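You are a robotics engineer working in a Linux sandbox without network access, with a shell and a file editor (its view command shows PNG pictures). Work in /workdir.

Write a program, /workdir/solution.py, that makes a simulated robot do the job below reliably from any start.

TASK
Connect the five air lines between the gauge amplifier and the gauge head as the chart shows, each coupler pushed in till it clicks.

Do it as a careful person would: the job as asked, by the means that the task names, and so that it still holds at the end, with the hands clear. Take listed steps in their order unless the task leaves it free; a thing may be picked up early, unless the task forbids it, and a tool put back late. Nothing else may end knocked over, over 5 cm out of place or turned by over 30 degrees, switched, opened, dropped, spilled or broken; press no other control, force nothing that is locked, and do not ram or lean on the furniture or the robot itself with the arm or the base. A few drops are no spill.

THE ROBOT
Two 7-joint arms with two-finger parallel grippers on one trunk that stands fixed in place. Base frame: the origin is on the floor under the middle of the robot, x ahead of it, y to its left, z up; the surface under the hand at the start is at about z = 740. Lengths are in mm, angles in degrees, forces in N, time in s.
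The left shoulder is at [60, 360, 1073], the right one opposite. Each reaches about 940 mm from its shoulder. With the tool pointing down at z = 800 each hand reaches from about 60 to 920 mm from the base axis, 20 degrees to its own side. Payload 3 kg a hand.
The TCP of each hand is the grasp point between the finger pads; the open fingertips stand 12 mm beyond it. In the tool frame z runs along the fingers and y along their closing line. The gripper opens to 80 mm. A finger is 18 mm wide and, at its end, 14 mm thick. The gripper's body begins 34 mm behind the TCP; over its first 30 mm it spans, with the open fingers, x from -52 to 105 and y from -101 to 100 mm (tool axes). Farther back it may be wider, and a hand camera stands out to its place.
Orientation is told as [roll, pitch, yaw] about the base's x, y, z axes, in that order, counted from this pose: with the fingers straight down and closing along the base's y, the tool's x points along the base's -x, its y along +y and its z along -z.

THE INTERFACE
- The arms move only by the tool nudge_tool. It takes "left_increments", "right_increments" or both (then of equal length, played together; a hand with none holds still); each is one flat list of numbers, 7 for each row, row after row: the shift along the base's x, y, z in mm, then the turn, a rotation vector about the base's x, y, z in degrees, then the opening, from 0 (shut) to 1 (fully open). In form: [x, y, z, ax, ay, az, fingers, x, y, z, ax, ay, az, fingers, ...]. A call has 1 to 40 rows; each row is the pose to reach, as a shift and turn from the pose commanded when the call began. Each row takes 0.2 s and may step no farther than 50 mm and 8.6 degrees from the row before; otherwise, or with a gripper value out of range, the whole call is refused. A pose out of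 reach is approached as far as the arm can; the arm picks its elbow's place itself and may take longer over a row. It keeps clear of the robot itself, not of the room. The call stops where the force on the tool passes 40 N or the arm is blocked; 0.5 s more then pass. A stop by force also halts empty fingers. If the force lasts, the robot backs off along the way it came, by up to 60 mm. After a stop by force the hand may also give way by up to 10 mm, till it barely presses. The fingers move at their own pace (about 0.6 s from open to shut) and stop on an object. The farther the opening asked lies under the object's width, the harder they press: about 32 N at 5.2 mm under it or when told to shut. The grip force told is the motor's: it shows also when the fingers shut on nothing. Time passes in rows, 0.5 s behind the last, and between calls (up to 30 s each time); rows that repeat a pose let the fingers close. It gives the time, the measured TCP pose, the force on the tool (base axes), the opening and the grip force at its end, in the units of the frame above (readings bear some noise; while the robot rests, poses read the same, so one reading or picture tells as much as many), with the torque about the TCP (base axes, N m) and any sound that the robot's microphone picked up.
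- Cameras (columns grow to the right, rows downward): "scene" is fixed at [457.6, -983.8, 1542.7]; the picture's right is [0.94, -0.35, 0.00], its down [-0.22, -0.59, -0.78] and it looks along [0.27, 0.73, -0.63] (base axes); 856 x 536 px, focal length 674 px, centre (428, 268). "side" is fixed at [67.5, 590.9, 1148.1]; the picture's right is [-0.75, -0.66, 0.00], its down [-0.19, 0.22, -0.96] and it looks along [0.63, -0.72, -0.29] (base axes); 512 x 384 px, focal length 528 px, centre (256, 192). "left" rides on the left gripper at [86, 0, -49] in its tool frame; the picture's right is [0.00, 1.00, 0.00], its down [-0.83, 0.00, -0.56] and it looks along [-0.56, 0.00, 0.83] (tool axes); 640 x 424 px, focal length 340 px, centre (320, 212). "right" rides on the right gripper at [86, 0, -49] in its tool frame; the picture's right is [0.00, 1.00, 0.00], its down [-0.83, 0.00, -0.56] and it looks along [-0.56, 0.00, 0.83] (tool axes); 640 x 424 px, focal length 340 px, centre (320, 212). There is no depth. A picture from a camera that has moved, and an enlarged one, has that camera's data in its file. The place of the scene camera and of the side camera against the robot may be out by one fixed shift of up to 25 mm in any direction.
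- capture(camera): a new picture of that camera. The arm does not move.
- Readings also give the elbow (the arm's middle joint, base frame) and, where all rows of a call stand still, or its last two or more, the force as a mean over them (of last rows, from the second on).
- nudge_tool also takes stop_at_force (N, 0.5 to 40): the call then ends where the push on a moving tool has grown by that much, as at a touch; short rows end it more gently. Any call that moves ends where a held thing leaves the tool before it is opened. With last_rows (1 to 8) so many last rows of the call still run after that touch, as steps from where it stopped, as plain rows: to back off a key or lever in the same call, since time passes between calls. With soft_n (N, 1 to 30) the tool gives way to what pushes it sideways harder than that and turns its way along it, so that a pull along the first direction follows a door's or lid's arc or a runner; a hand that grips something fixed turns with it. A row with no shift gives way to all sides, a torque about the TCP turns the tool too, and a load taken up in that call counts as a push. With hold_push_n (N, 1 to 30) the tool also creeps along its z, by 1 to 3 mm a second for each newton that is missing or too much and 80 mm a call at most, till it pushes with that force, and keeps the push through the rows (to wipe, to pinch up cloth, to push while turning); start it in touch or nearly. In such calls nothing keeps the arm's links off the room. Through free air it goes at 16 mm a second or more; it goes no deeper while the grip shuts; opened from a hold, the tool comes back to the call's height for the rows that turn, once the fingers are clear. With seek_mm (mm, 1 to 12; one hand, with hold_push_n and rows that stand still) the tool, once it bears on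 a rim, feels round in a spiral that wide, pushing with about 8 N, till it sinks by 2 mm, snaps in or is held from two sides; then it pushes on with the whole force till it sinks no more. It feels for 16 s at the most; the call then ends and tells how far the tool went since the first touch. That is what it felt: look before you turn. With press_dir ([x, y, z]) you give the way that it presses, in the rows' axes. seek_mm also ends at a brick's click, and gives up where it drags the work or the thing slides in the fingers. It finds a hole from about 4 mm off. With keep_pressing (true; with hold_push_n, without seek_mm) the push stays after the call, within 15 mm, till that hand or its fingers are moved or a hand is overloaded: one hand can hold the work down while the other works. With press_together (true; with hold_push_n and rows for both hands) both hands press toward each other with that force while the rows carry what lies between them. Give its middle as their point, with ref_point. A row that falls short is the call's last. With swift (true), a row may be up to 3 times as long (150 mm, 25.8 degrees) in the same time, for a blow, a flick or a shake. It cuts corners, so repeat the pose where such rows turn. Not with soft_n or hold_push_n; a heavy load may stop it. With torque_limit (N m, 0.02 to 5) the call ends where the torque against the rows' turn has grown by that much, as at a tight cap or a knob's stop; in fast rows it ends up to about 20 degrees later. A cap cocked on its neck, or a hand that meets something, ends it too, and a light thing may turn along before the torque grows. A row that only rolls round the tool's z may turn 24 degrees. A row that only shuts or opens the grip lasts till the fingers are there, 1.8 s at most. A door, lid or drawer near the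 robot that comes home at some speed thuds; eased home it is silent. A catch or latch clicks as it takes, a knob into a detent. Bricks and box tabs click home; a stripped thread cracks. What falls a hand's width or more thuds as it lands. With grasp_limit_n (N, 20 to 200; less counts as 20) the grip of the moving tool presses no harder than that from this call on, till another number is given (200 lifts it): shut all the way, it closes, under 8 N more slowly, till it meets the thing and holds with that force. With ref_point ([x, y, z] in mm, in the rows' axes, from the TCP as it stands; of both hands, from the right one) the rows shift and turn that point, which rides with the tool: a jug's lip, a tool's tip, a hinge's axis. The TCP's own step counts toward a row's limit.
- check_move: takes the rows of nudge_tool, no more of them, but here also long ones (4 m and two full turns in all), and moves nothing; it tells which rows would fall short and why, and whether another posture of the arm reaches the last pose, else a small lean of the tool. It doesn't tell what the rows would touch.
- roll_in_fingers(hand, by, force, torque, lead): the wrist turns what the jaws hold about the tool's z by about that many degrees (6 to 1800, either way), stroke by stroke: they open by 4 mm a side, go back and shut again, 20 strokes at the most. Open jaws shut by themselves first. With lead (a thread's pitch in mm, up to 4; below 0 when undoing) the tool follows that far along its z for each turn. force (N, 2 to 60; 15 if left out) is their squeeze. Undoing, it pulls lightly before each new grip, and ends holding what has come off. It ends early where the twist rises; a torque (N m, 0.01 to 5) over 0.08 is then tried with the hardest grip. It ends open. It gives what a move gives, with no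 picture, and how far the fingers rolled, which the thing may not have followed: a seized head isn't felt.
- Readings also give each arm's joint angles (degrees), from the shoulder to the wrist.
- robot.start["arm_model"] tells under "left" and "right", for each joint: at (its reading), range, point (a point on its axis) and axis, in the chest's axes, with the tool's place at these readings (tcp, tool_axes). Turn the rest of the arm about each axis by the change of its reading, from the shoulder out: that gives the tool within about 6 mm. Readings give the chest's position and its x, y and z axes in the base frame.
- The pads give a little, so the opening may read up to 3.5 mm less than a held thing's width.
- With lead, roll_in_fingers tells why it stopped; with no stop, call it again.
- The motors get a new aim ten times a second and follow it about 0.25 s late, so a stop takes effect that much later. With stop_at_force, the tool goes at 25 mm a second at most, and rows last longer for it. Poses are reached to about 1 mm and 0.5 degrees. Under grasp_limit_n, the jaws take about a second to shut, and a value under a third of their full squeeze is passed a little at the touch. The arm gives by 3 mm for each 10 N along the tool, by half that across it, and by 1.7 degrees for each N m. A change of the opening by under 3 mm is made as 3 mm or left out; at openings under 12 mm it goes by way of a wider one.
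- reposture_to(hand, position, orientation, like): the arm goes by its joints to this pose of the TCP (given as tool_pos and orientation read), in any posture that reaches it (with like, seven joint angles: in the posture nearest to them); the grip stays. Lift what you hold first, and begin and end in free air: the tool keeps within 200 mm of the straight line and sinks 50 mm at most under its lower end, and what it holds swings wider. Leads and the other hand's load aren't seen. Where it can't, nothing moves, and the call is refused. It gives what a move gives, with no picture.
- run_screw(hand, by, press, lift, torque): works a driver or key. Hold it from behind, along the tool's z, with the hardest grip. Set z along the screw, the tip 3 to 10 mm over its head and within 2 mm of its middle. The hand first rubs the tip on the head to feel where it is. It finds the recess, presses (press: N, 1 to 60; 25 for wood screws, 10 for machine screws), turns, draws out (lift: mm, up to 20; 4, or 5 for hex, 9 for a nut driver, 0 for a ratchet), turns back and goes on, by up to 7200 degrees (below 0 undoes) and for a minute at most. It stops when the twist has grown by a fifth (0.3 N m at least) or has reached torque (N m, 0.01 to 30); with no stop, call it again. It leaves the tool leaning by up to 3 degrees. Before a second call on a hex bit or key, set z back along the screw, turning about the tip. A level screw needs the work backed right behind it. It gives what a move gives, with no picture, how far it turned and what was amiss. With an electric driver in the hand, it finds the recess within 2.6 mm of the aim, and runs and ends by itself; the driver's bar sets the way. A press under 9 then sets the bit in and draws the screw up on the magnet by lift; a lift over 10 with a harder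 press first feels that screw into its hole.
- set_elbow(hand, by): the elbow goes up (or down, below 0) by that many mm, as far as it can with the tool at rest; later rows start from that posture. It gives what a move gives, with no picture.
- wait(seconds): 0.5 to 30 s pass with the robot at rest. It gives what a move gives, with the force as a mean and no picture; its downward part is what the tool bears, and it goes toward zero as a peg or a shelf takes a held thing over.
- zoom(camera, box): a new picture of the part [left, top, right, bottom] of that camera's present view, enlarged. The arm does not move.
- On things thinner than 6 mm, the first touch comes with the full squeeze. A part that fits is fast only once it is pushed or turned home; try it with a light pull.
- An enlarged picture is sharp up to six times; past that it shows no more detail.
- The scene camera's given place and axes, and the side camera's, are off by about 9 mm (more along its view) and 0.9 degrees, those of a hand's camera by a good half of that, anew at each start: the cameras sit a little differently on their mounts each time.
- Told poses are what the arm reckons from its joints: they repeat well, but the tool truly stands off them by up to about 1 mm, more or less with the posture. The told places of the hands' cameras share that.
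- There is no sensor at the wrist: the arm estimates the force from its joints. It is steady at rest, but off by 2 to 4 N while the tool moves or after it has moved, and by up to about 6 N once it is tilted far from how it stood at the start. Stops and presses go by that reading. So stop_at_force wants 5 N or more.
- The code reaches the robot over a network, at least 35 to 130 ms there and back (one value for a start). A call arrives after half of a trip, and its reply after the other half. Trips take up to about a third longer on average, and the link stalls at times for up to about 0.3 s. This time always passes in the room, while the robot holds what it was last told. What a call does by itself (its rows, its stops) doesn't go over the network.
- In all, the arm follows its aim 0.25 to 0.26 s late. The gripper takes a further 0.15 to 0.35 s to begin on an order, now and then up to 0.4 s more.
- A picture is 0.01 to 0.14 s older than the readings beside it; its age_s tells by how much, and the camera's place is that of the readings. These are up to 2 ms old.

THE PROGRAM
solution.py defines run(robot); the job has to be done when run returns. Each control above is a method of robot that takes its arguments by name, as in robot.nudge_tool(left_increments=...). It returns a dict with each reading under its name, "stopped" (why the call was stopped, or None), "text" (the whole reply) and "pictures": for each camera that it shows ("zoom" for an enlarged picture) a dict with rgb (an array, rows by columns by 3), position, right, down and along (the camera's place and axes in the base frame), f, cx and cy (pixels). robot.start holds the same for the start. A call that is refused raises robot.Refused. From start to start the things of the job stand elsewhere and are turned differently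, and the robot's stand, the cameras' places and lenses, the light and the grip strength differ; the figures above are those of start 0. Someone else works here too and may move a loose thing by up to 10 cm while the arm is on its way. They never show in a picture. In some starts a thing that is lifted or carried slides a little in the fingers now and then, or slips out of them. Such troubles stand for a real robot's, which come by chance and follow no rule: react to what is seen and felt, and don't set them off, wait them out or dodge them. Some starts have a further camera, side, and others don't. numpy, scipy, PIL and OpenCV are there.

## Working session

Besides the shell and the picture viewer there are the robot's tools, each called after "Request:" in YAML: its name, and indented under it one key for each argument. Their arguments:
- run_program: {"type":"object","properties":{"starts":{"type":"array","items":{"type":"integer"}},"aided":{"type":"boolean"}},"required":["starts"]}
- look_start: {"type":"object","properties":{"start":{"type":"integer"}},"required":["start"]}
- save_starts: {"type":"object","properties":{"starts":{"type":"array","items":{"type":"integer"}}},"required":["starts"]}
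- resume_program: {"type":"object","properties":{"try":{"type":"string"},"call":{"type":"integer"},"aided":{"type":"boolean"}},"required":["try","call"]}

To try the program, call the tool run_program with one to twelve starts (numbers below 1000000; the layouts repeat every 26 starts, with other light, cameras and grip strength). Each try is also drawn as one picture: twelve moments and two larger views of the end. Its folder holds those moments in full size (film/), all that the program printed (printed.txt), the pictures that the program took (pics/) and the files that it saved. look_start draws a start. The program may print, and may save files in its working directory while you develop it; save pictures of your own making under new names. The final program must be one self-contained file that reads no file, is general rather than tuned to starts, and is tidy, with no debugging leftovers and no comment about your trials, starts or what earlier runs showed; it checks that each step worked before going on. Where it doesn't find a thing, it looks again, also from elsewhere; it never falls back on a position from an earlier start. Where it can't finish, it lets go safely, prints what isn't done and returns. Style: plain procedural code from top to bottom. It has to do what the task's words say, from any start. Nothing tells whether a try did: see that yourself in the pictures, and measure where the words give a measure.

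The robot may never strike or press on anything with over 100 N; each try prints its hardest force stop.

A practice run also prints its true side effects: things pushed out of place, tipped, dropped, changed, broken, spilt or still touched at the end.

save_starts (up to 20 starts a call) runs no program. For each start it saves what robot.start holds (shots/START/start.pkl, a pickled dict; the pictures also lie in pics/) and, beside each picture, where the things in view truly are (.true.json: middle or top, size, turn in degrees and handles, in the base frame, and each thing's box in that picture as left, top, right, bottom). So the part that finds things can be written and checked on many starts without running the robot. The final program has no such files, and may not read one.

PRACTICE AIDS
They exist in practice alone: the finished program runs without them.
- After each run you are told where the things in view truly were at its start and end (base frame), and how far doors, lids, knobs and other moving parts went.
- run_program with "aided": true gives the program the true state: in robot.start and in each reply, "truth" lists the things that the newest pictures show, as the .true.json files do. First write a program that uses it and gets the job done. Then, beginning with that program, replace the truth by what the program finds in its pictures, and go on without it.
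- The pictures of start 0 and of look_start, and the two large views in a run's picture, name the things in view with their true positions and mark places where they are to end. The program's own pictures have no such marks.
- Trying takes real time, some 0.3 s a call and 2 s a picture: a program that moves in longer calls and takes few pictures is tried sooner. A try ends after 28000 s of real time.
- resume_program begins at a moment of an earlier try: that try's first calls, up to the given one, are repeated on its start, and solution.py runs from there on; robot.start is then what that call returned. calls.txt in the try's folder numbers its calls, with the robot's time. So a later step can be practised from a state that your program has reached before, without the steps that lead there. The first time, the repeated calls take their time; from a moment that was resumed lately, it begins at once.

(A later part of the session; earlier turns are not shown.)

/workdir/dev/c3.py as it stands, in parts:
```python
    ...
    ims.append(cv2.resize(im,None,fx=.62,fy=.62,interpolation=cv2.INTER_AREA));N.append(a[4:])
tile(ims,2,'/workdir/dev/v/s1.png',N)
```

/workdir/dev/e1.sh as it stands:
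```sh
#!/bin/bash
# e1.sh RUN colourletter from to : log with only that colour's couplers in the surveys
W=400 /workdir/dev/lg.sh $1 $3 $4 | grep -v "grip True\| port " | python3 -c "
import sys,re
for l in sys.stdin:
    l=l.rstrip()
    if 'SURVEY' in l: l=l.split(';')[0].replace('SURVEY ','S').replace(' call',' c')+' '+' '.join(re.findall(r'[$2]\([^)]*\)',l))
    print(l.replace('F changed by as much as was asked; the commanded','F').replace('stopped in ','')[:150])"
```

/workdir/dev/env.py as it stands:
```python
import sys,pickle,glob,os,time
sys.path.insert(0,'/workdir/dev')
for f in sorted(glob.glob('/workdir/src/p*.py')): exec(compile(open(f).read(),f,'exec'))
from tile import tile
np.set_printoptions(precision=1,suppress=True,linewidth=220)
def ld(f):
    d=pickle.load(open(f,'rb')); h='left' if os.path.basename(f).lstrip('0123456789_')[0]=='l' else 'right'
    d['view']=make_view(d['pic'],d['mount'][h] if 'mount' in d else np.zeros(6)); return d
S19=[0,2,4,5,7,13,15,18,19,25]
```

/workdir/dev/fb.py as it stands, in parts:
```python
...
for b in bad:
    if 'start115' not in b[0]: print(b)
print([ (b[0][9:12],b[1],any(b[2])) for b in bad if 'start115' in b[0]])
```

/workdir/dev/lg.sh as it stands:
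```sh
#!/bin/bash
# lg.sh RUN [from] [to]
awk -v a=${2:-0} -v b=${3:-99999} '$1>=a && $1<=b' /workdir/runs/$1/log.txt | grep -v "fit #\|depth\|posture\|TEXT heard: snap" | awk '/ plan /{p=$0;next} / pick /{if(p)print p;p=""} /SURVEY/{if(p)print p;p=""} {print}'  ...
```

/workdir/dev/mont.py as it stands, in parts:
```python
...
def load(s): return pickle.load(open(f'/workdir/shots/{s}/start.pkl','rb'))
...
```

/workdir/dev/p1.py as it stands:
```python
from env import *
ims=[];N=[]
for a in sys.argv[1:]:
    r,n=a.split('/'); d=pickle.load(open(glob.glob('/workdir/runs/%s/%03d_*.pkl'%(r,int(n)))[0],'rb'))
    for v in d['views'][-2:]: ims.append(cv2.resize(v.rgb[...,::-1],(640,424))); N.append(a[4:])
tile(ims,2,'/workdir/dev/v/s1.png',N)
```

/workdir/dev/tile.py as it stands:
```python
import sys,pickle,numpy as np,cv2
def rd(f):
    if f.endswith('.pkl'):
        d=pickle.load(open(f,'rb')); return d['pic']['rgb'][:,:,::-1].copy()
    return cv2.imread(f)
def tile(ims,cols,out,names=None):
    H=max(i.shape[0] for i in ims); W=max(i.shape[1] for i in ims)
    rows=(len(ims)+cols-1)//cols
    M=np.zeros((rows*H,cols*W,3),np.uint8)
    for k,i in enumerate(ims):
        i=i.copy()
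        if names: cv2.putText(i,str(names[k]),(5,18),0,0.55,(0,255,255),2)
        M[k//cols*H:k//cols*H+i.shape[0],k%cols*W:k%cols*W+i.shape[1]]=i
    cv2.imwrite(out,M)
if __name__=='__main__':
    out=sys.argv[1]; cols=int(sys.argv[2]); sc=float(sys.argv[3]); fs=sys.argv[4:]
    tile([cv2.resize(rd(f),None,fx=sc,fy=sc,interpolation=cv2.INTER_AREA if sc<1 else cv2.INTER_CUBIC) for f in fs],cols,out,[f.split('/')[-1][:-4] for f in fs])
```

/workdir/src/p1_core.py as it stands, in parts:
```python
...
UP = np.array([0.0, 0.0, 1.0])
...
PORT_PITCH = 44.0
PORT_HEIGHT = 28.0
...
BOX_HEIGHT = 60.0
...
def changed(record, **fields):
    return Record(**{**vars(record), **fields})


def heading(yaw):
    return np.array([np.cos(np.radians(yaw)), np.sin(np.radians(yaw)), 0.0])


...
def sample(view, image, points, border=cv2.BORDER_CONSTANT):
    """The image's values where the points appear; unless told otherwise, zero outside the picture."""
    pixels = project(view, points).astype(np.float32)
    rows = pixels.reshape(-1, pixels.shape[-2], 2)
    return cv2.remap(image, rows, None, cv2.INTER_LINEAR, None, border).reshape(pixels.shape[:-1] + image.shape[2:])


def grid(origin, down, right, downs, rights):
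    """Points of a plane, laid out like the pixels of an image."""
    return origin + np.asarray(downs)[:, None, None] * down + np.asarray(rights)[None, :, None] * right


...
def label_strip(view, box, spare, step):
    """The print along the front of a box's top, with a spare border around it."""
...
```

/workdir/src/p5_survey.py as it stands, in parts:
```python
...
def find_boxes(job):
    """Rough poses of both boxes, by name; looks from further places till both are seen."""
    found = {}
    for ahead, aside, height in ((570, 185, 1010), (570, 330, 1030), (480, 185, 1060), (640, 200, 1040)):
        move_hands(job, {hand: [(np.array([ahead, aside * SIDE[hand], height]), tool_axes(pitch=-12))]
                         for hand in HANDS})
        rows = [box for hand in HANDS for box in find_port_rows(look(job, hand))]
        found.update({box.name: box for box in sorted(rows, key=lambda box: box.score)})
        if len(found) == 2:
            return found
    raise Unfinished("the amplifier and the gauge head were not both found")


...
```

```bash
cd /workdir/dev && cat > fp.py <<'E'
from env import *
ims=[]
def prof(view,box):
    known = label_strip(box.portrait, box.portrait.box, 0, 2.0)
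    m=np.array([cv2.matchTemplate(label_strip(view, changed(box, yaw=box.yaw + by), 140, 2.0),known, cv2.TM_CCOEFF_NORMED) for by in np.arange(-30,31,2)])
    return [round(float(m[:,66:75,70+22*k-4:70+22*k+5].max()),2) for k in (-2,-1,0,1,2)]
d0=pickle.load(open('/workdir/runs/031_start151/005_survey.pkl','rb')); box=d0['job']['boxes']['gauge head']
for n in (8,10,15,17):
    d=pickle.load(open('/workdir/runs/031_start151/%03d_port.pkl'%n,'rb')); v=d['views'][0]
    print(n,prof(v,box),d['job']['boxes']['gauge head'].face); ims.append(v.rgb[...,::-1])
    if n==10:
        s=label_strip(v,box,20,0.5); k=label_strip(box.portrait,box.portrait.box,20,0.5)
        extra=cv2.cvtColor((np.vstack([s,k])*360).astype(np.uint8),cv2.COLOR_GRAY2BGR)
ims.append(cv2.resize(extra,(640,424)))
tile(ims,2,'/workdir/dev/v/s1.png',['']*5)
E
python3 fp.py
```

```text
8 [0.58, 0.78, 0.81, 0.59, 0.4] [782.3 -84.  768.6]
10 [0.58, 0.77, 0.76, 0.6, 0.42] [782.1 -39.8 768.6]
15 [0.57, 0.72, 0.7, 0.53, 0.34] [782.2 -39.5 768.6]
17 [0.55, 0.62, 0.6, 0.43, 0.21] [782.  -39.8 768.6]
```

View /workdir/dev/v/s1.png

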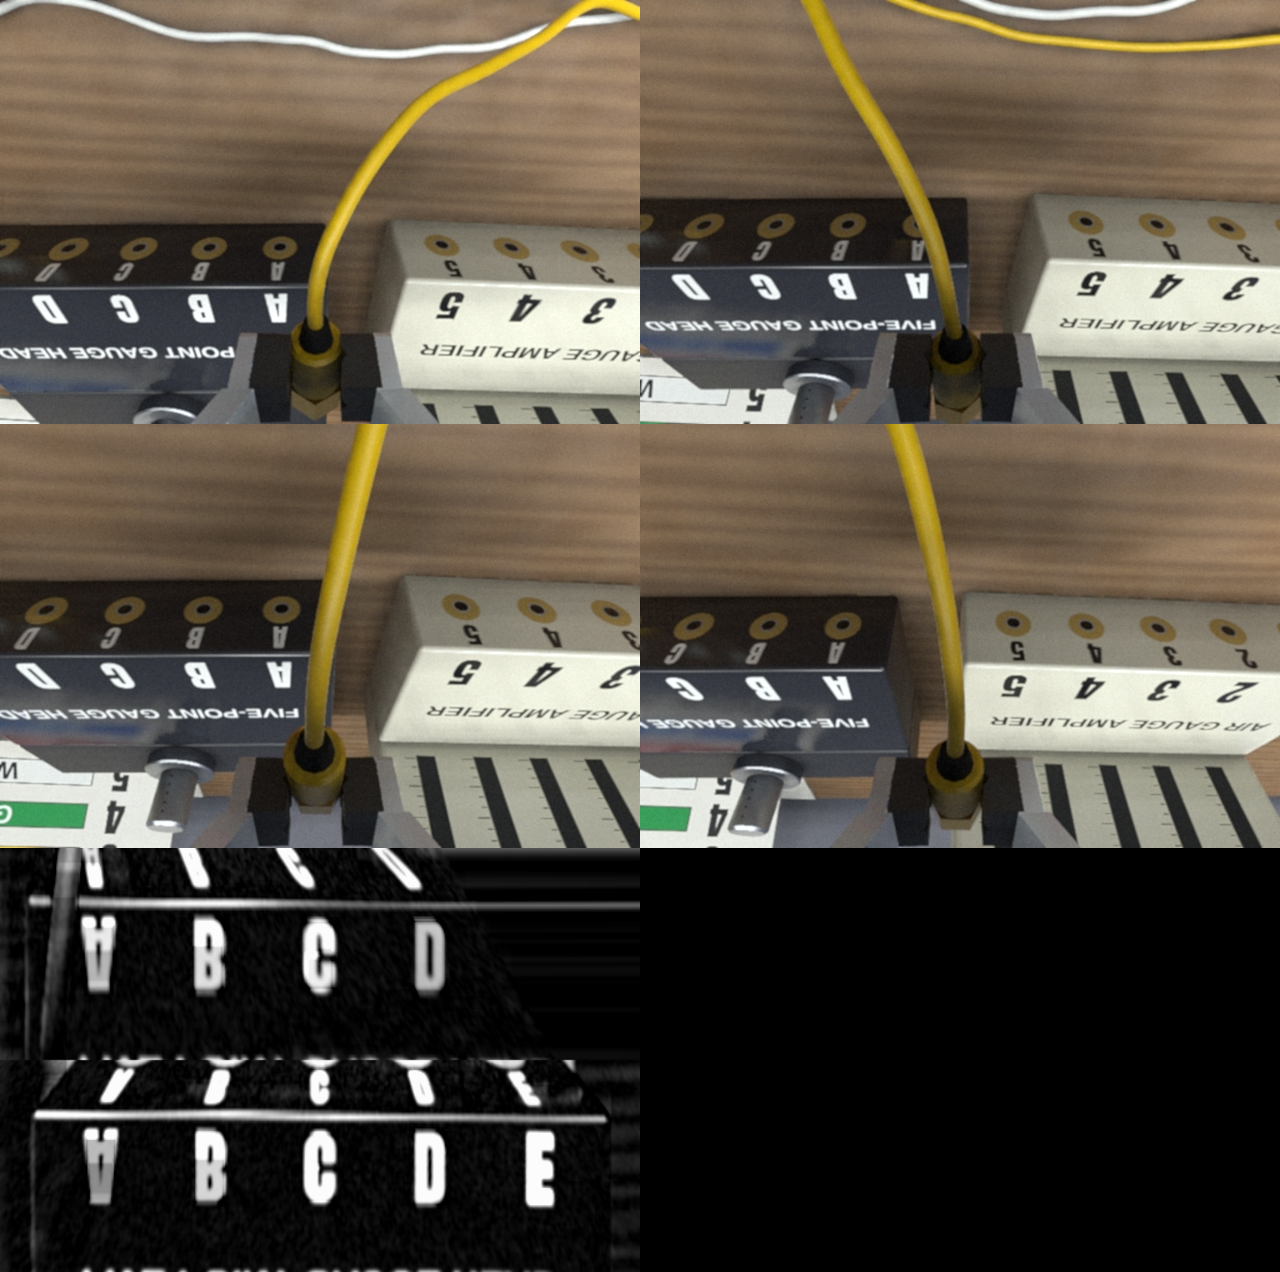

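```bash
cd /workdir/dev && cat > fp.py <<'E'
from env import *
def places(box,spare,step):
    half = 2.45 * PORT_PITCH + spare
    return grid(box.face + (BOX_HEIGHT - PORT_HEIGHT) * UP, heading(box.yaw), heading(box.yaw - 90),np.arange(2 - spare, 35 + spare, step), np.arange(-half, half, step))
def prof(view,box,mask,step):
    known = label_strip(box.portrait, box.portrait.box, 0, step)
    if mask: known=known*sample(view,np.ones(view.rgb.shape[:2],np.float32),places(box,0,step))
    m=np.array([cv2.matchTemplate(label_strip(view, changed(box, yaw=box.yaw + by), 56, step),known, cv2.TM_CCOEFF_NORMED) for by in (-2,0,2)])
    c=int(56/step); w=int(8/step); p=int(44/step)
    s=[float(m[:,c-w:c+w+1,c+p*k-w:c+p*k+w+1].max()) for k in (-1,0,1)]
    return s[1],s[1]-max(s[0],s[2])
R=[]
for f in sorted(glob.glob('/workdir/runs/0[23][81]_*/*_port.pkl'))[::2]:
    if 'start115' in f or '151' in f: continue
    d=pickle.load(open(f,'rb')); v=d['views'][0]; box=d['job']['boxes'][d['end'][1]]
    R.append((d['end'][0][0]+d['end'][1][0],*prof(v,box,0,2.0),*prof(v,box,1,2.0),*prof(v,box,1,1.0)))
for k in sorted({r[0] for r in R}):
    a=np.array([r[1:] for r in R if r[0]==k]); print(k,len(a),'min',np.round(a.min(0),2).tolist(),'median',np.round(np.median(a,0),2).tolist())
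E
python3 fp.py
```

```text
ba 18 min [0.76, 0.12, 0.88, 0.27, 0.92, 0.26] median [0.94, 0.31, 0.95, 0.31, 0.97, 0.31]
bg 14 min [0.92, 0.17, 0.92, 0.17, 0.94, 0.17] median [0.96, 0.2, 0.96, 0.2, 0.97, 0.19]
ga 17 min [0.81, 0.16, 0.81, 0.16, 0.87, 0.2] median [0.94, 0.28, 0.94, 0.28, 0.95, 0.28]
gg 10 min [0.94, 0.19, 0.94, 0.19, 0.95, 0.17] median [0.95, 0.21, 0.95, 0.21, 0.96, 0.2]
ra 11 min [0.79, 0.24, 0.79, 0.24, 0.85, 0.25] median [0.95, 0.3, 0.95, 0.3, 0.97, 0.3]
rg 16 min [0.88, 0.15, 0.88, 0.15, 0.93, 0.16] median [0.93, 0.18, 0.93, 0.19, 0.95, 0.18]
wa 17 min [0.77, 0.18, 0.84, 0.19, 0.85, 0.19] median [0.88, 0.26, 0.93, 0.3, 0.97, 0.3]
wg 13 min [0.83, 0.1, 0.83, 0.1, 0.92, 0.17] median [0.91, 0.16, 0.91, 0.16, 0.94, 0.18]
ya 18 min [0.88, 0.26, 0.88, 0.26, 0.88, 0.27] median [0.96, 0.3, 0.96, 0.3, 0.97, 0.3]
yg 20 min [0.71, -0.03, 0.75, 0.0, 0.79, -0.01] median [0.8, 0.05, 0.88, 0.16, 0.91, 0.21]
```

```bash
cd /workdir && dev/e1.sh 031_start134 y 40 1400 | grep -v "grip \|REGRIP" | awk '!/blue|green|red|white/' | cut -c1-125 | head -90
```

```text
 42.5 chart [('b', 0, 2), ('r', 1, 4), ('y', 2, 0), ('g', 3, 3), ('w', 4, 1)]
 45.4 S#1 c 36 0 in y(643,199,97) y(717,-350,-82)
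 52.0 plan None
 52.0 pick yellow None
 57.6 S#4 c 44 0 in y(643,199,97) y(721,-350,-75)
 74.9 RAKED left [663.1 174. 754.8] 31
 57.6 plan None
 80.2 S#5 c 55 0 in y(565,182,97) y(717,-352,-82)
 88.0 plan left sleeve rpy [ 0. -9. 99.] z 757.9 open 26 cost 8 direct
 93.2 pick yellow width 13.5 z 758.2
 155.9 PLUG yellow amp True True
 168.6 S#12 c 93 1 in y(717,-350,-82)
 175.0 plan right sleeve rpy [ 6. -2. -67.] z 755.7 open 27 cost 30 direct
 180.7 pick yellow width 13.8 z 755.2
 180.7 STOP call 101 row 6 (right hand): F [(([ 711.1, -276.9, 797.6]), ([ 2.1, -4.6, -2.3]))]
 185.2 PLUG yellow head False None
 185.2 STOP call 102 row 4 (right hand): F [(([ 664.4, -280.5, 796.2]), ([ 2.5, -0.2, -3.2]))]
 188.2 STOP call 103 row 5 (right hand): F [(([ 703.8, -319.3, 795.1]), ([-0.2, 3.4, -4.9]))]
 196.9 LAID yellow [ 703.5 -321. 788.1]
 211.2 S#15 c 110 1 in y(701,-336,-59)
 218.0 plan right sleeve rpy [ 11. 5. -57.] z 758.4 open 26 cost 20 direct
 223.1 pick yellow width 13.5 z 758.5
 223.1 STOP call 118 row 5 (right hand): F [(([ 690.8, -275.3, 797.7]), ([-1.2, -1.1, -1.6]))]
 227.2 PLUG yellow head False None
 227.2 STOP call 119 row 3 (right hand): F [(([ 661.9, -279.3, 795.8]), ([ 3.5, -1.6, -4.3]))]
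 229.5 STOP call 120 row 4 (right hand): F [(([ 688.1, -312.7, 796. ]), ([ 1.8, 1.9, -3.3]))]
 237.4 LAID yellow [ 687.3 -313.9 790.9]
 251.4 S#18 c 127 1 in y(692,-324,-45)
 258.4 plan right sleeve rpy [ 11. 6. -43.] z 758.6 open 26 cost 22 direct
 263.6 pick yellow width 13.5 z 758.0
 263.6 STOP call 135 row 6 (right hand): F [(([ 681.4, -250.2, 802.9]), ([ 1.5, -3. , -2.2]))]
 268.5 PLUG yellow head False None
 268.5 STOP call 136 row 5 (right hand): F [(([ 627.7, -268.8, 804.6]), ([ 0.9, -0.6, -1.3]))]
 276.6 STOP call 138 row 6 (right hand): F [(([ 686.6, -315.5, 767.6]), ([-0.3, -2. , 0.7]))]
 281.7 LAID yellow [ 686.8 -315.3 796.6]
 295.1 S#21 c 144 1 in y(698,-327,-37)
 301.8 plan right sleeve rpy [ 16. -13. -42.] z 761.4 open 26 cost 30 direct
 310.7 pick yellow None
 324.6 S#24 c 157 1 in y(701,-327,-30)
 331.2 plan right sleeve rpy [ 16. -13. -36.] z 761.5 open 26 cost 29 direct
 336.6 pick yellow width 12.9 z 761.3
 336.6 STOP call 165 row 6 (right hand): F [(([ 684.6, -269.2, 803.2]), ([-0.7, -2.6, -0.8]))]
 340.9 PLUG yellow head False None
 343.5 hold False [ 639.1 -277.8 803.3] [-0.4 0.2 -0.5] 0.0
 343.5 hold False [ 639.1 -277.8 803.3] [-0.4 0.2 -0.5] 0.0
 346.3 LAID yellow [ 639.5 -278.2 834. ]
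 362.7 S#27 c 173 1 in y(678,-311,-37)
 369.4 plan right sleeve rpy [ 11. -1. -77.] z 761.2 open 21 cost 34 direct
 392.7 S#30 c 186 1 in y(678,-314,-45)
 398.4 plan right hose rpy [ 0. 0. 114.] z 752.8 open 16 cost 84
 405.6 tow to [495. 80. 753.2] 185
 432.9 S#31 c 200 1 in y(676,-314,-45)
 439.4 plan right sleeve rpy [ 0. -3. -54.] z 754.1 open 26 cost 0 direct
 487.6 S#36 c 225 2 in y(678,-311,-37)
 495.0 plan left sleeve rpy [ 0. -6. 85.] z 753.7 open 26 cost 1 direct
 557.4 S#41 c 255 3 in y(678,-311,-37)
 564.0 plan right sleeve rpy [ 16. -10. -46.] z 761.1 open 26 cost 29 direct
 569.5 pick yellow width 12.9 z 761.0
 575.4 PLUG yellow head False None
 583.1 hold False [ 578.5 -289.7 782.4] [-2. 0.6 0.5] 0.0
 586.0 LAID yellow [ 578.3 -289.5 812.8]
 604.6 S#44 c 271 3 in y(635,-248,-90)
 612.2 plan right sleeve rpy [ 11. -8. -85.] z 758.9 open 26 cost 26 direct
 617.7 pick yellow width 13.5 z 759.5
 622.3 PLUG yellow head False None
 630.5 hold False [ 580. -287.5 779.7] [ 0.5 0.4 -0.1] 0.0
 633.4 LAID yellow [ 579.6 -287.2 808.7]
 649.4 S#47 c 287 3 in y(628,-239,-97)
 657.3 plan right sleeve rpy [ 11. -4. -93.] z 758.3 open 26 cost 25 direct
 662.8 pick yellow width 13.8 z 758.1
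 662.8 STOP call 295 row 4 (right hand): F [(([ 637. , -199.8, 791.1]), ([ 3.3, -4.6, -3.4]))]
 665.9 PLUG yellow head False None
 665.9 STOP call 296 row 2 (right hand): F [(([ 627.3, -216.6, 791.7]), ([ 5.8, -3. , -4.1]))]
 674.4 LAID yellow [ 626.8 -220.5 789.3]
 691.1 S#50 c 305 3 in y(630,-235,-82)
 698.7 plan right sleeve rpy [ 11. -2. -86.] z 758.1 open 26 cost 25 direct
 704.0 pick yellow width 14.4 z 759.0
 708.9 PLUG yellow head False None
 717.7 hold False [ 580.7 -288.2 780.4] [ 0.2 -2.6 0.4] 0.0
 720.6 LAID yellow [ 580.2 -288.6 810.5]
 734.4 S#53 c 320 3 in y(624,-215,-120)
 742.4 plan right sleeve rpy [ 11. -2. -109.] z 758.0 open 26 cost 24 direct
 747.5 pick yellow width 13.5 z 758.3
 747.5 STOP call 328 row 4 (right hand): F [(([ 636.8, -189. , 789. ]), ([ 1. , -2.7, -3. ]))]
 750.0 PLUG yellow head False None
 750.0 STOP call 329 row 4 (right hand): F [(([ 615.9, -227.4, 787.4]), ([ 5. , -2. , -2.4]))]
 760.0 LAID yellow [ 627.7 -200.1 789.4]
 779.6 S#56 c 338 3 in y(623,-215,-105)
 787.6 plan left sleeve rpy [ -0. -13. 88.] z 754.5 open 26 cost 2 direct
 842.6 S#61 c 364 4 in y(622,-214,-120)
```

```bash
cd /workdir && for r in runs/028_* runs/031_* runs/026_* runs/025_*; do n=${r##*start}; echo "L$((n%26)) $n $(grep -m2 ' box ' $r/log.txt | sed 's/gauge head/head/; s/amplifier/amp/' | tr -d '[]' | awk '{printf "%s z=%.1f s=%s t=%.1f | ", $3,$7,$9,$7+($9<0?-$9:$9)/2}') pushes $(grep -c PUSHED $r/log.txt) hauls $(grep -c HAULED $r/log.txt)"; done | sort -V | awk '{t1=substr($6,3);t2=substr($11,3); if (t1>768.9||t2>768.9||$1~/^L(0|4|5|7|13|15|19|25)$/) print}'
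```

```text
L0 52 amp z=771.4 s=0.8 t=771.8 | head z=767.5 s=0.7 t=767.9 |  pushes 2 hauls 0
L0 130 amp z=771.3 s=0.2 t=771.4 | head z=767.8 s=0.4 t=768.0 |  pushes 2 hauls 0
L2 54 head z=769.0 s=-0.5 t=769.2 | amp z=767.6 s=0.3 t=767.8 |  pushes 0 hauls 0
L2 132 head z=768.8 s=0.8 t=769.2 | amp z=767.5 s=0.5 t=767.8 |  pushes 0 hauls 0
L4 56 head z=771.2 s=0.1 t=771.2 | amp z=768.0 s=0.0 t=768.0 |  pushes 0 hauls 0
L4 82 head z=771.0 s=-0.3 t=771.1 | amp z=767.0 s=-0.8 t=767.4 |  pushes 1 hauls 0
L4 134 amp z=766.9 s=-0.8 t=767.3 | head z=769.8 s=-1.0 t=770.3 |  pushes 0 hauls 0
L5 57 head z=768.4 s=0.0 t=768.4 | amp z=772.6 s=-0.2 t=772.7 |  pushes 1 hauls 0
L5 135 head z=768.5 s=0.6 t=768.8 | amp z=771.5 s=0.2 t=771.6 |  pushes 1 hauls 0
L7 59 head z=772.6 s=-0.7 t=773.0 | amp z=767.4 s=0.3 t=767.5 |  pushes 3 hauls 1
L7 85 head z=772.2 s=-0.7 t=772.6 | amp z=768.9 s=-0.2 t=769.0 |  pushes 3 hauls 1
L7 111 amp z=767.6 s=-0.3 t=767.8 | head z=772.8 s=-1.2 t=773.4 |  pushes 3 hauls 2
L8 86 amp z=767.1 s=-0.1 t=767.1 | head z=769.2 s=0.7 t=769.6 |  pushes 0 hauls 0
L8 138 amp z=768.6 s=-1.0 t=769.1 | head z=768.6 s=0.2 t=768.7 |  pushes 0 hauls 0
L11 115 amp z=767.6 s=-0.2 t=767.7 | head z=769.0 s=0.6 t=769.3 |  pushes 0 hauls 0
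L12 116 head z=769.1 s=0.9 t=769.6 | amp z=768.0 s=0.6 t=768.3 |  pushes 0 hauls 0
L13 65 amp z=768.2 s=-0.7 t=768.6 | head z=771.9 s=-0.1 t=771.9 |  pushes 1 hauls 0
L13 91 amp z=767.4 s=0.0 t=767.4 | head z=772.6 s=-0.3 t=772.8 |  pushes 1 hauls 0
L13 117 amp z=767.4 s=-0.7 t=767.8 | head z=772.2 s=0.9 t=772.7 |  pushes 1 hauls 0
L14 118 amp z=767.7 s=0.0 t=767.7 | head z=769.0 s=0.5 t=769.2 |  pushes 0 hauls 0
L15 67 head z=769.1 s=-0.3 t=769.2 | amp z=772.7 s=-0.3 t=772.9 |  pushes 2 hauls 1
L15 145 amp z=771.5 s=0.1 t=771.5 | head z=768.2 s=0.8 t=768.6 |  pushes 2 hauls 1
L19 71 amp z=767.1 s=0.1 t=767.1 | head z=768.0 s=0.0 t=768.0 |  pushes 0 hauls 0
L19 97 head z=771.9 s=-0.1 t=771.9 | amp z=768.0 s=0.5 t=768.2 |  pushes 1 hauls 0
L19 123 head z=771.8 s=0.0 t=771.8 | amp z=767.9 s=-0.4 t=768.1 |  pushes 1 hauls 0
L20 124 head z=768.5 s=-0.4 t=768.7 | amp z=768.4 s=-1.3 t=769.0 |  pushes 0 hauls 0
L21 151 amp z=767.6 s=-0.5 t=767.9 | head z=768.6 s=-0.8 t=769.0 |  pushes 0 hauls 0
L25 77 amp z=771.7 s=1.1 t=772.2 | head z=768.4 s=2.2 t=769.5 |  pushes 3 hauls 2
L25 155 amp z=771.6 s=1.5 t=772.4 | head z=768.1 s=0.7 t=768.5 |  pushes 5 hauls 3
```

```bash
cd /workdir/dev && python3 p1.py 031_start134/1 031_start134/12 031_start134/47
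```

```text
(no output)
```

View /workdir/dev/v/s1.png

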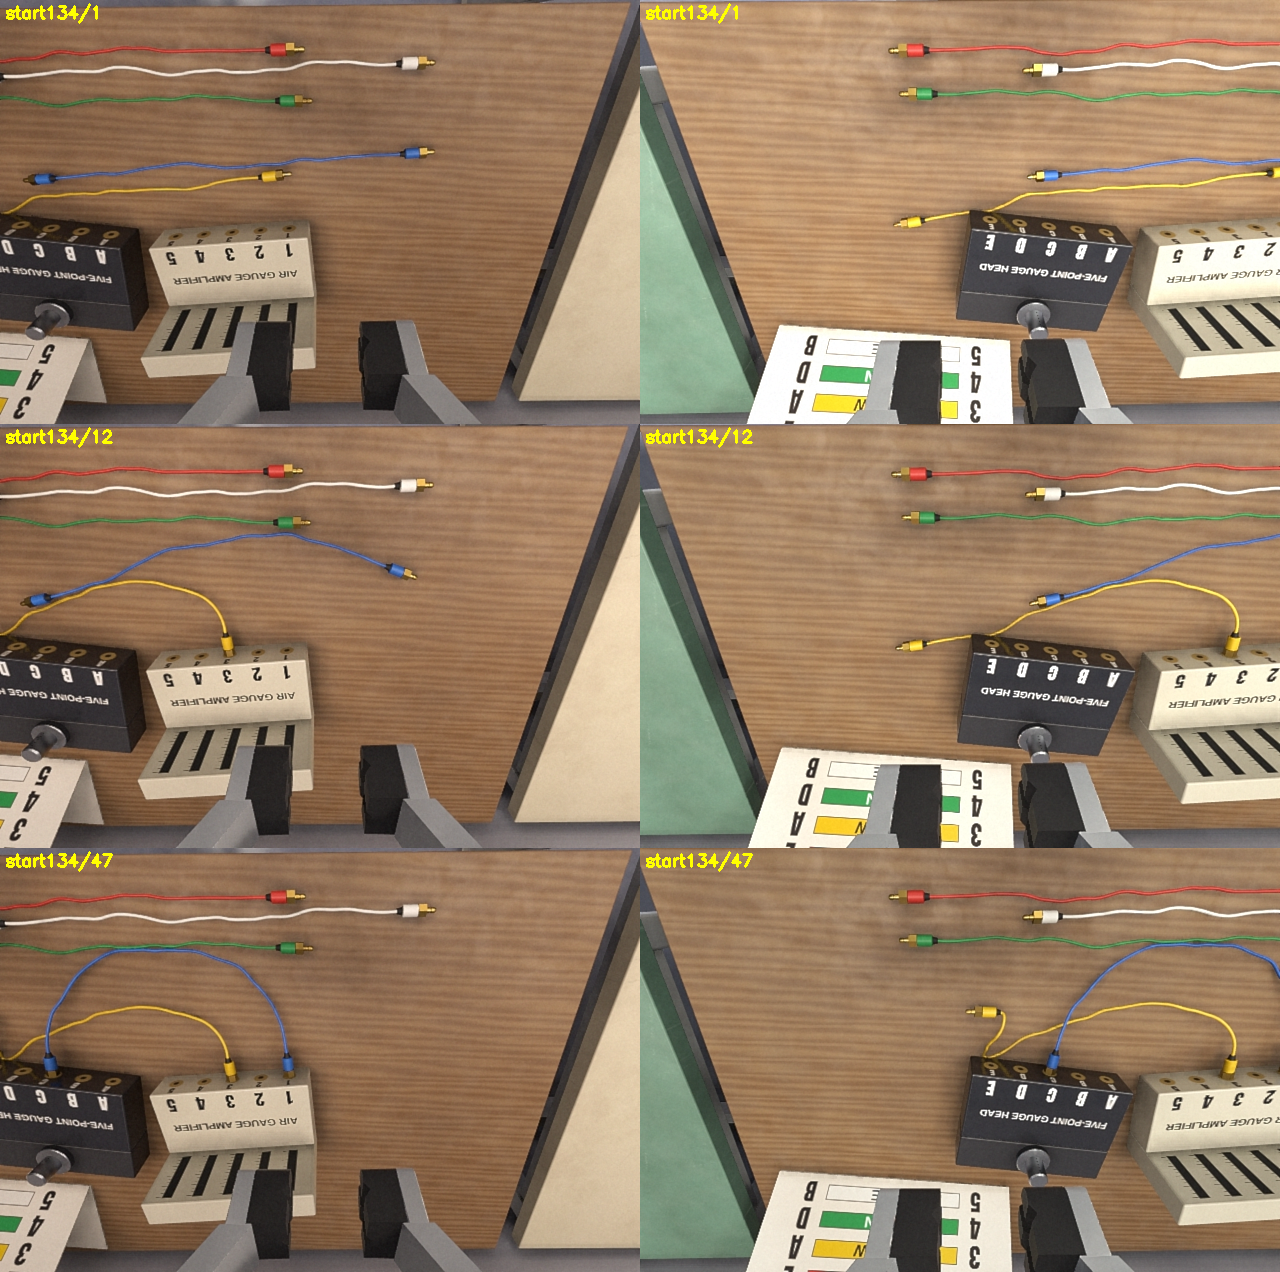

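```bash
cd /workdir && dev/e1.sh 031_start155 y 20 900 | grep -v "grip \|REGRIP" | awk '!/blue|green|red|white/' | cut -c1-110 | head -100; cd dev; python3 p1.py 031_start155/$(ls ../runs/031_start155/*survey.pkl | sed -n 4p | xargs basename | cut -c1-3) 031_start155/$(ls ../runs/031_start155/*survey.pkl | sed -n 9p | xargs basename | cut -c1-3)
```

```text
 21.3 box amp True [762.3 76.1 771.6] 14.5 1.5
 34.0 box head True [ 740.2 -184. 768.1] 0.3 0.7
 37.8 chart [('b', 0, 2), ('r', 1, 4), ('y', 2, 0), ('g', 3, 3), ('w', 4, 1)]
 48.4 PUSHED amp [779.7 80.6 771.6]
 60.2 box amp True [779.7 81.5 772.4] 13.9 0.2
 69.6 PUSHED amp [788.4 82.8 771.6]
 81.6 box amp True [789.4 94.4 771.7] 9.5 0.3
 84.6 S#1 c 62 0 in y(708,-247,-105) y(806,297,82)
 92.0 plan left sleeve rpy [ 0. -9. -100.] z 754.0 open 26 cost 40
 96.9 pick yellow width 13.7 z 754.7
 101.9 hold True [768.5 282. 786.6] [ 4.5 -13.1 -8. ] 13.9
 106.2 hold True [714.7 290.3 780.4] [ 4.3 -8.4 -2.9] 13.9
 111.9 LAID yellow [712.9 294.1 785.2]
 111.9 HAULED
 134.2 box amp True [789.5 94.4 771.6] 9.6 0.5
 143.2 PUSHED amp [788.4 82.8 771.6]
 155.2 box amp True [789.3 94.6 771.4] 9.6 0.4
 158.3 S#4 c 107 0 in y(710,-220,-97) y(709,306,97)
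 158.3 HAULED
 174.5 box amp True [789.2 94.6 771.1] 9.7 0.7
 183.3 PUSHED amp [788.4 82.8 771.6]
 194.9 box amp True [789.4 94.6 771.4] 9.7 0.7
 198.0 S#5 c 135 0 in y(712,-219,-97) y(711,307,97)
 198.0 HAULED
 214.2 box amp True [789.3 94.5 771.1] 9.6 0.6
 223.1 PUSHED amp [788.4 82.8 771.6]
 234.6 box amp True [789.5 94.5 771.3] 9.6 0.5
 237.7 S#6 c 163 0 in y(712,-221,-97) y(711,306,97)
 254.8 RAKED left [780.1 59.4 754.8] 287
 237.7 plan None
 260.7 S#7 c 174 0 in y(710,-174,-59) y(710,306,97)
 267.1 plan right sleeve rpy [ 16. -9. -65.] z 760.3 open 21 cost 32 direct
 272.0 pick yellow width 13.2 z 760.1
 290.1 STOP call 188 row 4 (right hand): F [(([ 771.8, -183.6, 820.8]), ([-0.4, 0.9, 1.2]))]
 311.7 STOP call 196 row 4 (right hand): F [(([ 772. , -183.4, 820.8]), ([-0.3, 0.1, 1.4]))]
 369.4 PLUG yellow head True True
 382.0 S#18 c 226 1 in y(711,306,97)
 389.2 plan left sleeve rpy [ 0. -7. 97.] z 755.7 open 26 cost 0 direct
 394.1 pick yellow width 13.7 z 755.3
 412.6 STOP call 238 row 7 (left hand): F p [(([799.8, 177.3, 836.6]), ([1.4, 0.6, 3.7]))]
 417.1 STOP call 240 row 7 (left hand): F p [(([798.2, 178.1, 830.1]), ([-0.1, 0.6, 0.1]))]
 422.1 STOP call 243 row 4 (left hand): F p [(([802.6, 176.4, 830.3]), ([-1.7, 1.5, 1.8]))]
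 425.3 hold False [802.4 176.8 830.3] [-2. 2.2 3.2] 0.0
 425.3 PLUG yellow amp False None
 434.9 hold False [712.7 318. 774.6] [-0.2 1.1 -2.2] 0.0
 437.6 LAID yellow [712.9 318. 804.2]
 451.6 S#23 c 251 1 in y(749,230,135)
 458.2 plan left sleeve rpy [ 0. -10. -57.] z 761.9 open 26 cost 59
 463.2 pick yellow width 14.1 z 762.3
 463.2 STOP call 259 row 7 (left hand): F p [(([723.3, 292. , 782. ]), ([-0.7, -2.1, -3.2]))]
 476.1 LAID yellow [748.4 222.7 793.2]
 489.7 S#26 c 267 1 in y(736,263,172)
 496.1 plan left sleeve rpy [ 0. -10. -20.] z 763.3 open 26 cost 68
 501.2 pick yellow width 13.7 z 763.3
 501.2 STOP call 275 row 11 (left hand): F [(([721.3, 298.7, 782.8]), ([-0.3, -1.7, -3.4]))]
 512.1 LAID yellow [740.4 260.3 794.2]
 525.5 S#29 c 283 1 in y(733,288,157)
 532.0 plan left sleeve rpy [ 0. -9. -28.] z 763.6 open 26 cost 68
 537.0 pick yellow width 13.9 z 762.4
 537.0 STOP call 291 row 7 (left hand): F p [(([709.2, 296.2, 782.1]), ([ 1.3, -4. , -1.8]))]
 546.5 LAID yellow [736.8 287.6 792.8]
 560.1 S#32 c 299 1 in y(736,297,157)
 566.4 plan left sleeve rpy [ -0. -12. -24.] z 759.7 open 26 cost 68
 571.4 pick yellow width 13.9 z 759.9
 571.4 STOP call 307 row 8 (left hand): F p [(([726.1, 301.2, 781.6]), ([ 0.2, -2.6, -0.9]))]
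 581.1 LAID yellow [743.7 296.2 790.2]
 594.5 S#35 c 315 1 in y(738,301,150)
 601.4 plan left sleeve rpy [ 0. -8. 61.] z 754.1 open 27 cost 14 direct
 647.0 S#40 c 340 2 in y(737,299,150)
 654.1 plan right sleeve rpy [ 11. -8. -89.] z 758.9 open 26 cost 22 direct
 726.4 S#47 c 376 3 in y(738,301,150)
 732.6 plan left sleeve rpy [ 0. -11. -29.] z 760.1 open 26 cost 68
 737.8 pick yellow width 13.7 z 760.0
 737.8 STOP call 384 row 8 (left hand): F p [(([726.2, 303.3, 782.3]), ([ 0.8, -3.6, -3.2]))]
 747.5 LAID yellow [743.9 297.4 790.9]
 761.0 S#50 c 392 3 in y(739,304,142)
 767.2 plan left sleeve rpy [ 0. -10. -33.] z 759.3 open 26 cost 68
 772.3 pick yellow width 13.9 z 758.7
 772.3 STOP call 400 row 8 (left hand): F p [(([728.1, 302.7, 782.1]), ([ 0.6, -3.5, -1.1]))]
 781.8 LAID yellow [745.5 299.8 789.2]
 797.5 S#53 c 409 3 in y(738,305,142)
 803.6 plan left sleeve rpy [ -0. -11. -35.] z 759.1 open 26 cost 68
 808.9 pick yellow width 13.9 z 759.0
 808.9 STOP call 417 row 7 (left hand): F p [(([726.7, 302.5, 782.5]), ([ 0.7, -3.7, -1.9]))]
 818.4 LAID yellow [745.6 299.4 789.8]
 831.7 S#56 c 425 3 in y(740,305,142)
 838.0 plan left sleeve rpy [ 0. -10. -38.] z 759.2 open 26 cost 68
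 843.1 pick yellow width 13.9 z 759.2
 843.1 STOP call 433 row 7 (left hand): F p [(([727.8, 303.3, 782.6]), ([ 0.9, -5.5, -1.7]))]
 852.3 LAID yellow [746.6 300.5 789.5]
 865.6 S#59 c 441 3 in y(740,307,142)
 871.7 plan left sleeve rpy [ 0. -8. -40.] z 759.4 open 26 cost 68
 876.4 pick yellow width 13.9 z 760.1
 876.4 STOP call 449 row 8 (left hand): F p [(([726.7, 303.4, 783.2]), ([ 0.4, -6. , -1.9]))]
 885.6 LAID yellow [748.5 302.9 790.8]
 898.9 S#62 c 457 3 in y(743,310,135)
```

View /workdir/dev/v/s1.png

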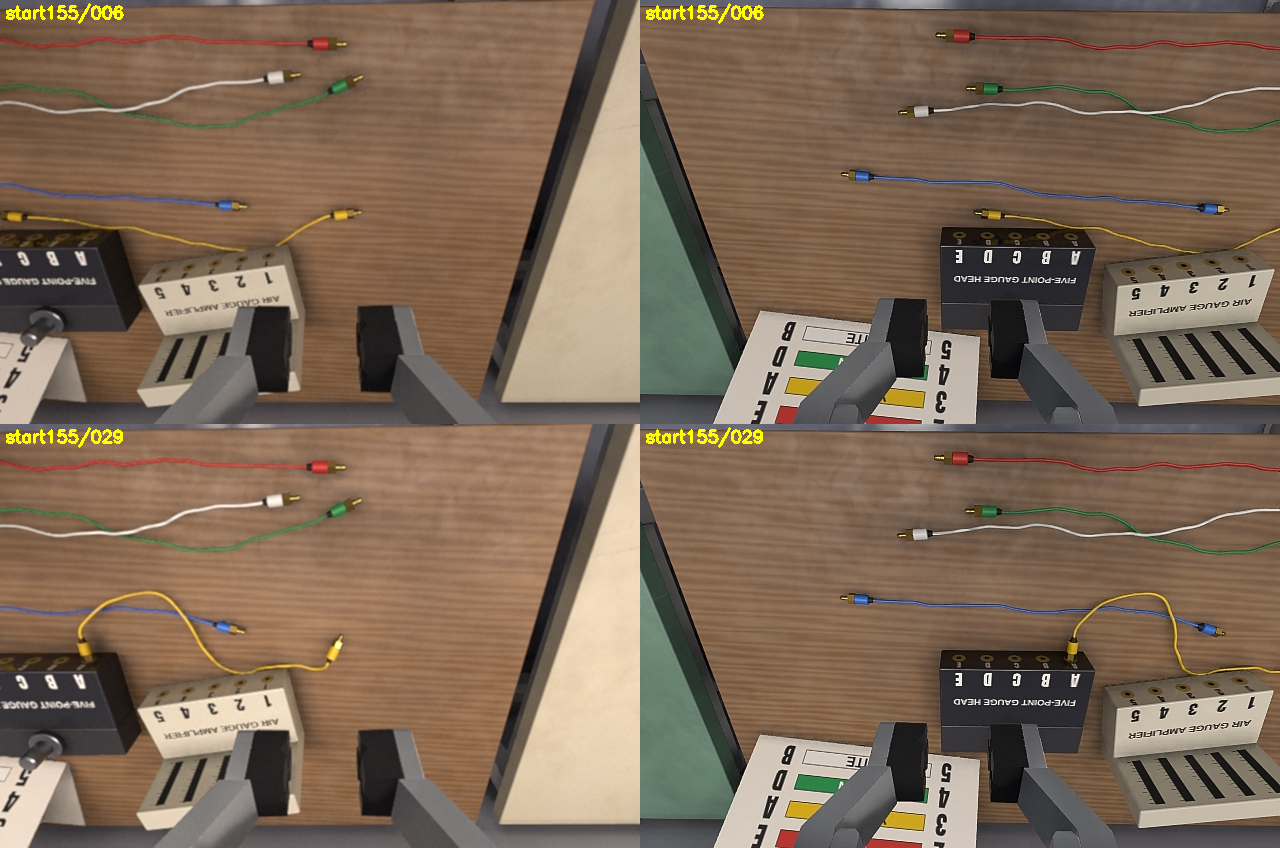

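```bash
cd /workdir && awk '$1>=1166 && $1<=1206' runs/031_start151/log.txt | cut -c1-200; sed -n 639,648p runs/031_start151/calls.txt | tr '\n' ';'; cd dev; python3 - <<'E'
from env import *
import json
fs=sorted(glob.glob('/workdir/runs/031_start151/pics/*_left.png'),key=lambda f:int(os.path.basename(f).split('_')[0]))
out=[]
for f in fs[-45:]:
    j=json.load(open(f[:-4]+'.json'))
    if j['position'][2]<1020: out.append(f); print(os.path.basename(f),j['position'])
tile([cv2.imread(f) for f in out[:4]],2,'/workdir/dev/v/s1.png',['']*4)
E
```

```text
1166.2 SURVEY #84 call 639 9 in; y(426,160,152|0.0)
1166.2  posture yellow gauge head ['right', -15, 0, 12]
1166.2   plan left hose rpy [0. 0. 2.] z 752.8 open 16 cost 97 
1170.7   plan left hose rpy [  0.   0. -15.] z 752.8 open 16 cost 93 
1181.5  pick hose yellow None
1205.5 SURVEY #85 call 660 9 in; y(468,206,81|0.0)
1205.5  posture yellow gauge head ['right', -15, 0, 12]
1205.5   plan left hose rpy [ 0.  0. -4.] z 752.8 open 16 cost 102 
639 1166.7 s capture;640 1170.7 s nudge_tool;641 1170.8 s capture;642 1173.4 s nudge_tool;643 1174.4 s nudge_tool;644 1176.5 s nudge_tool;645 1178.3 s nudge_tool;646 1180.2 s nudge_tool;647 1181.5 s nudge_tool;648 1192.6 s nudge_tool;720_left.png [495.2, 136.3, 989.4]
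741_left.png [490.5, 136.4, 989.3]
763_left.png [528.3, 141.7, 989.8]
786_left.png [513.5, 126.4, 990.0]
808_left.png [500.8, 128.2, 989.7]
830_left.png [533.4, 130.2, 989.1]
853_left.png [685.4, 202.0, 989.4]
876_left.png [681.8, 200.4, 989.2]
897_left.png [687.4, 204.8, 989.7]
```

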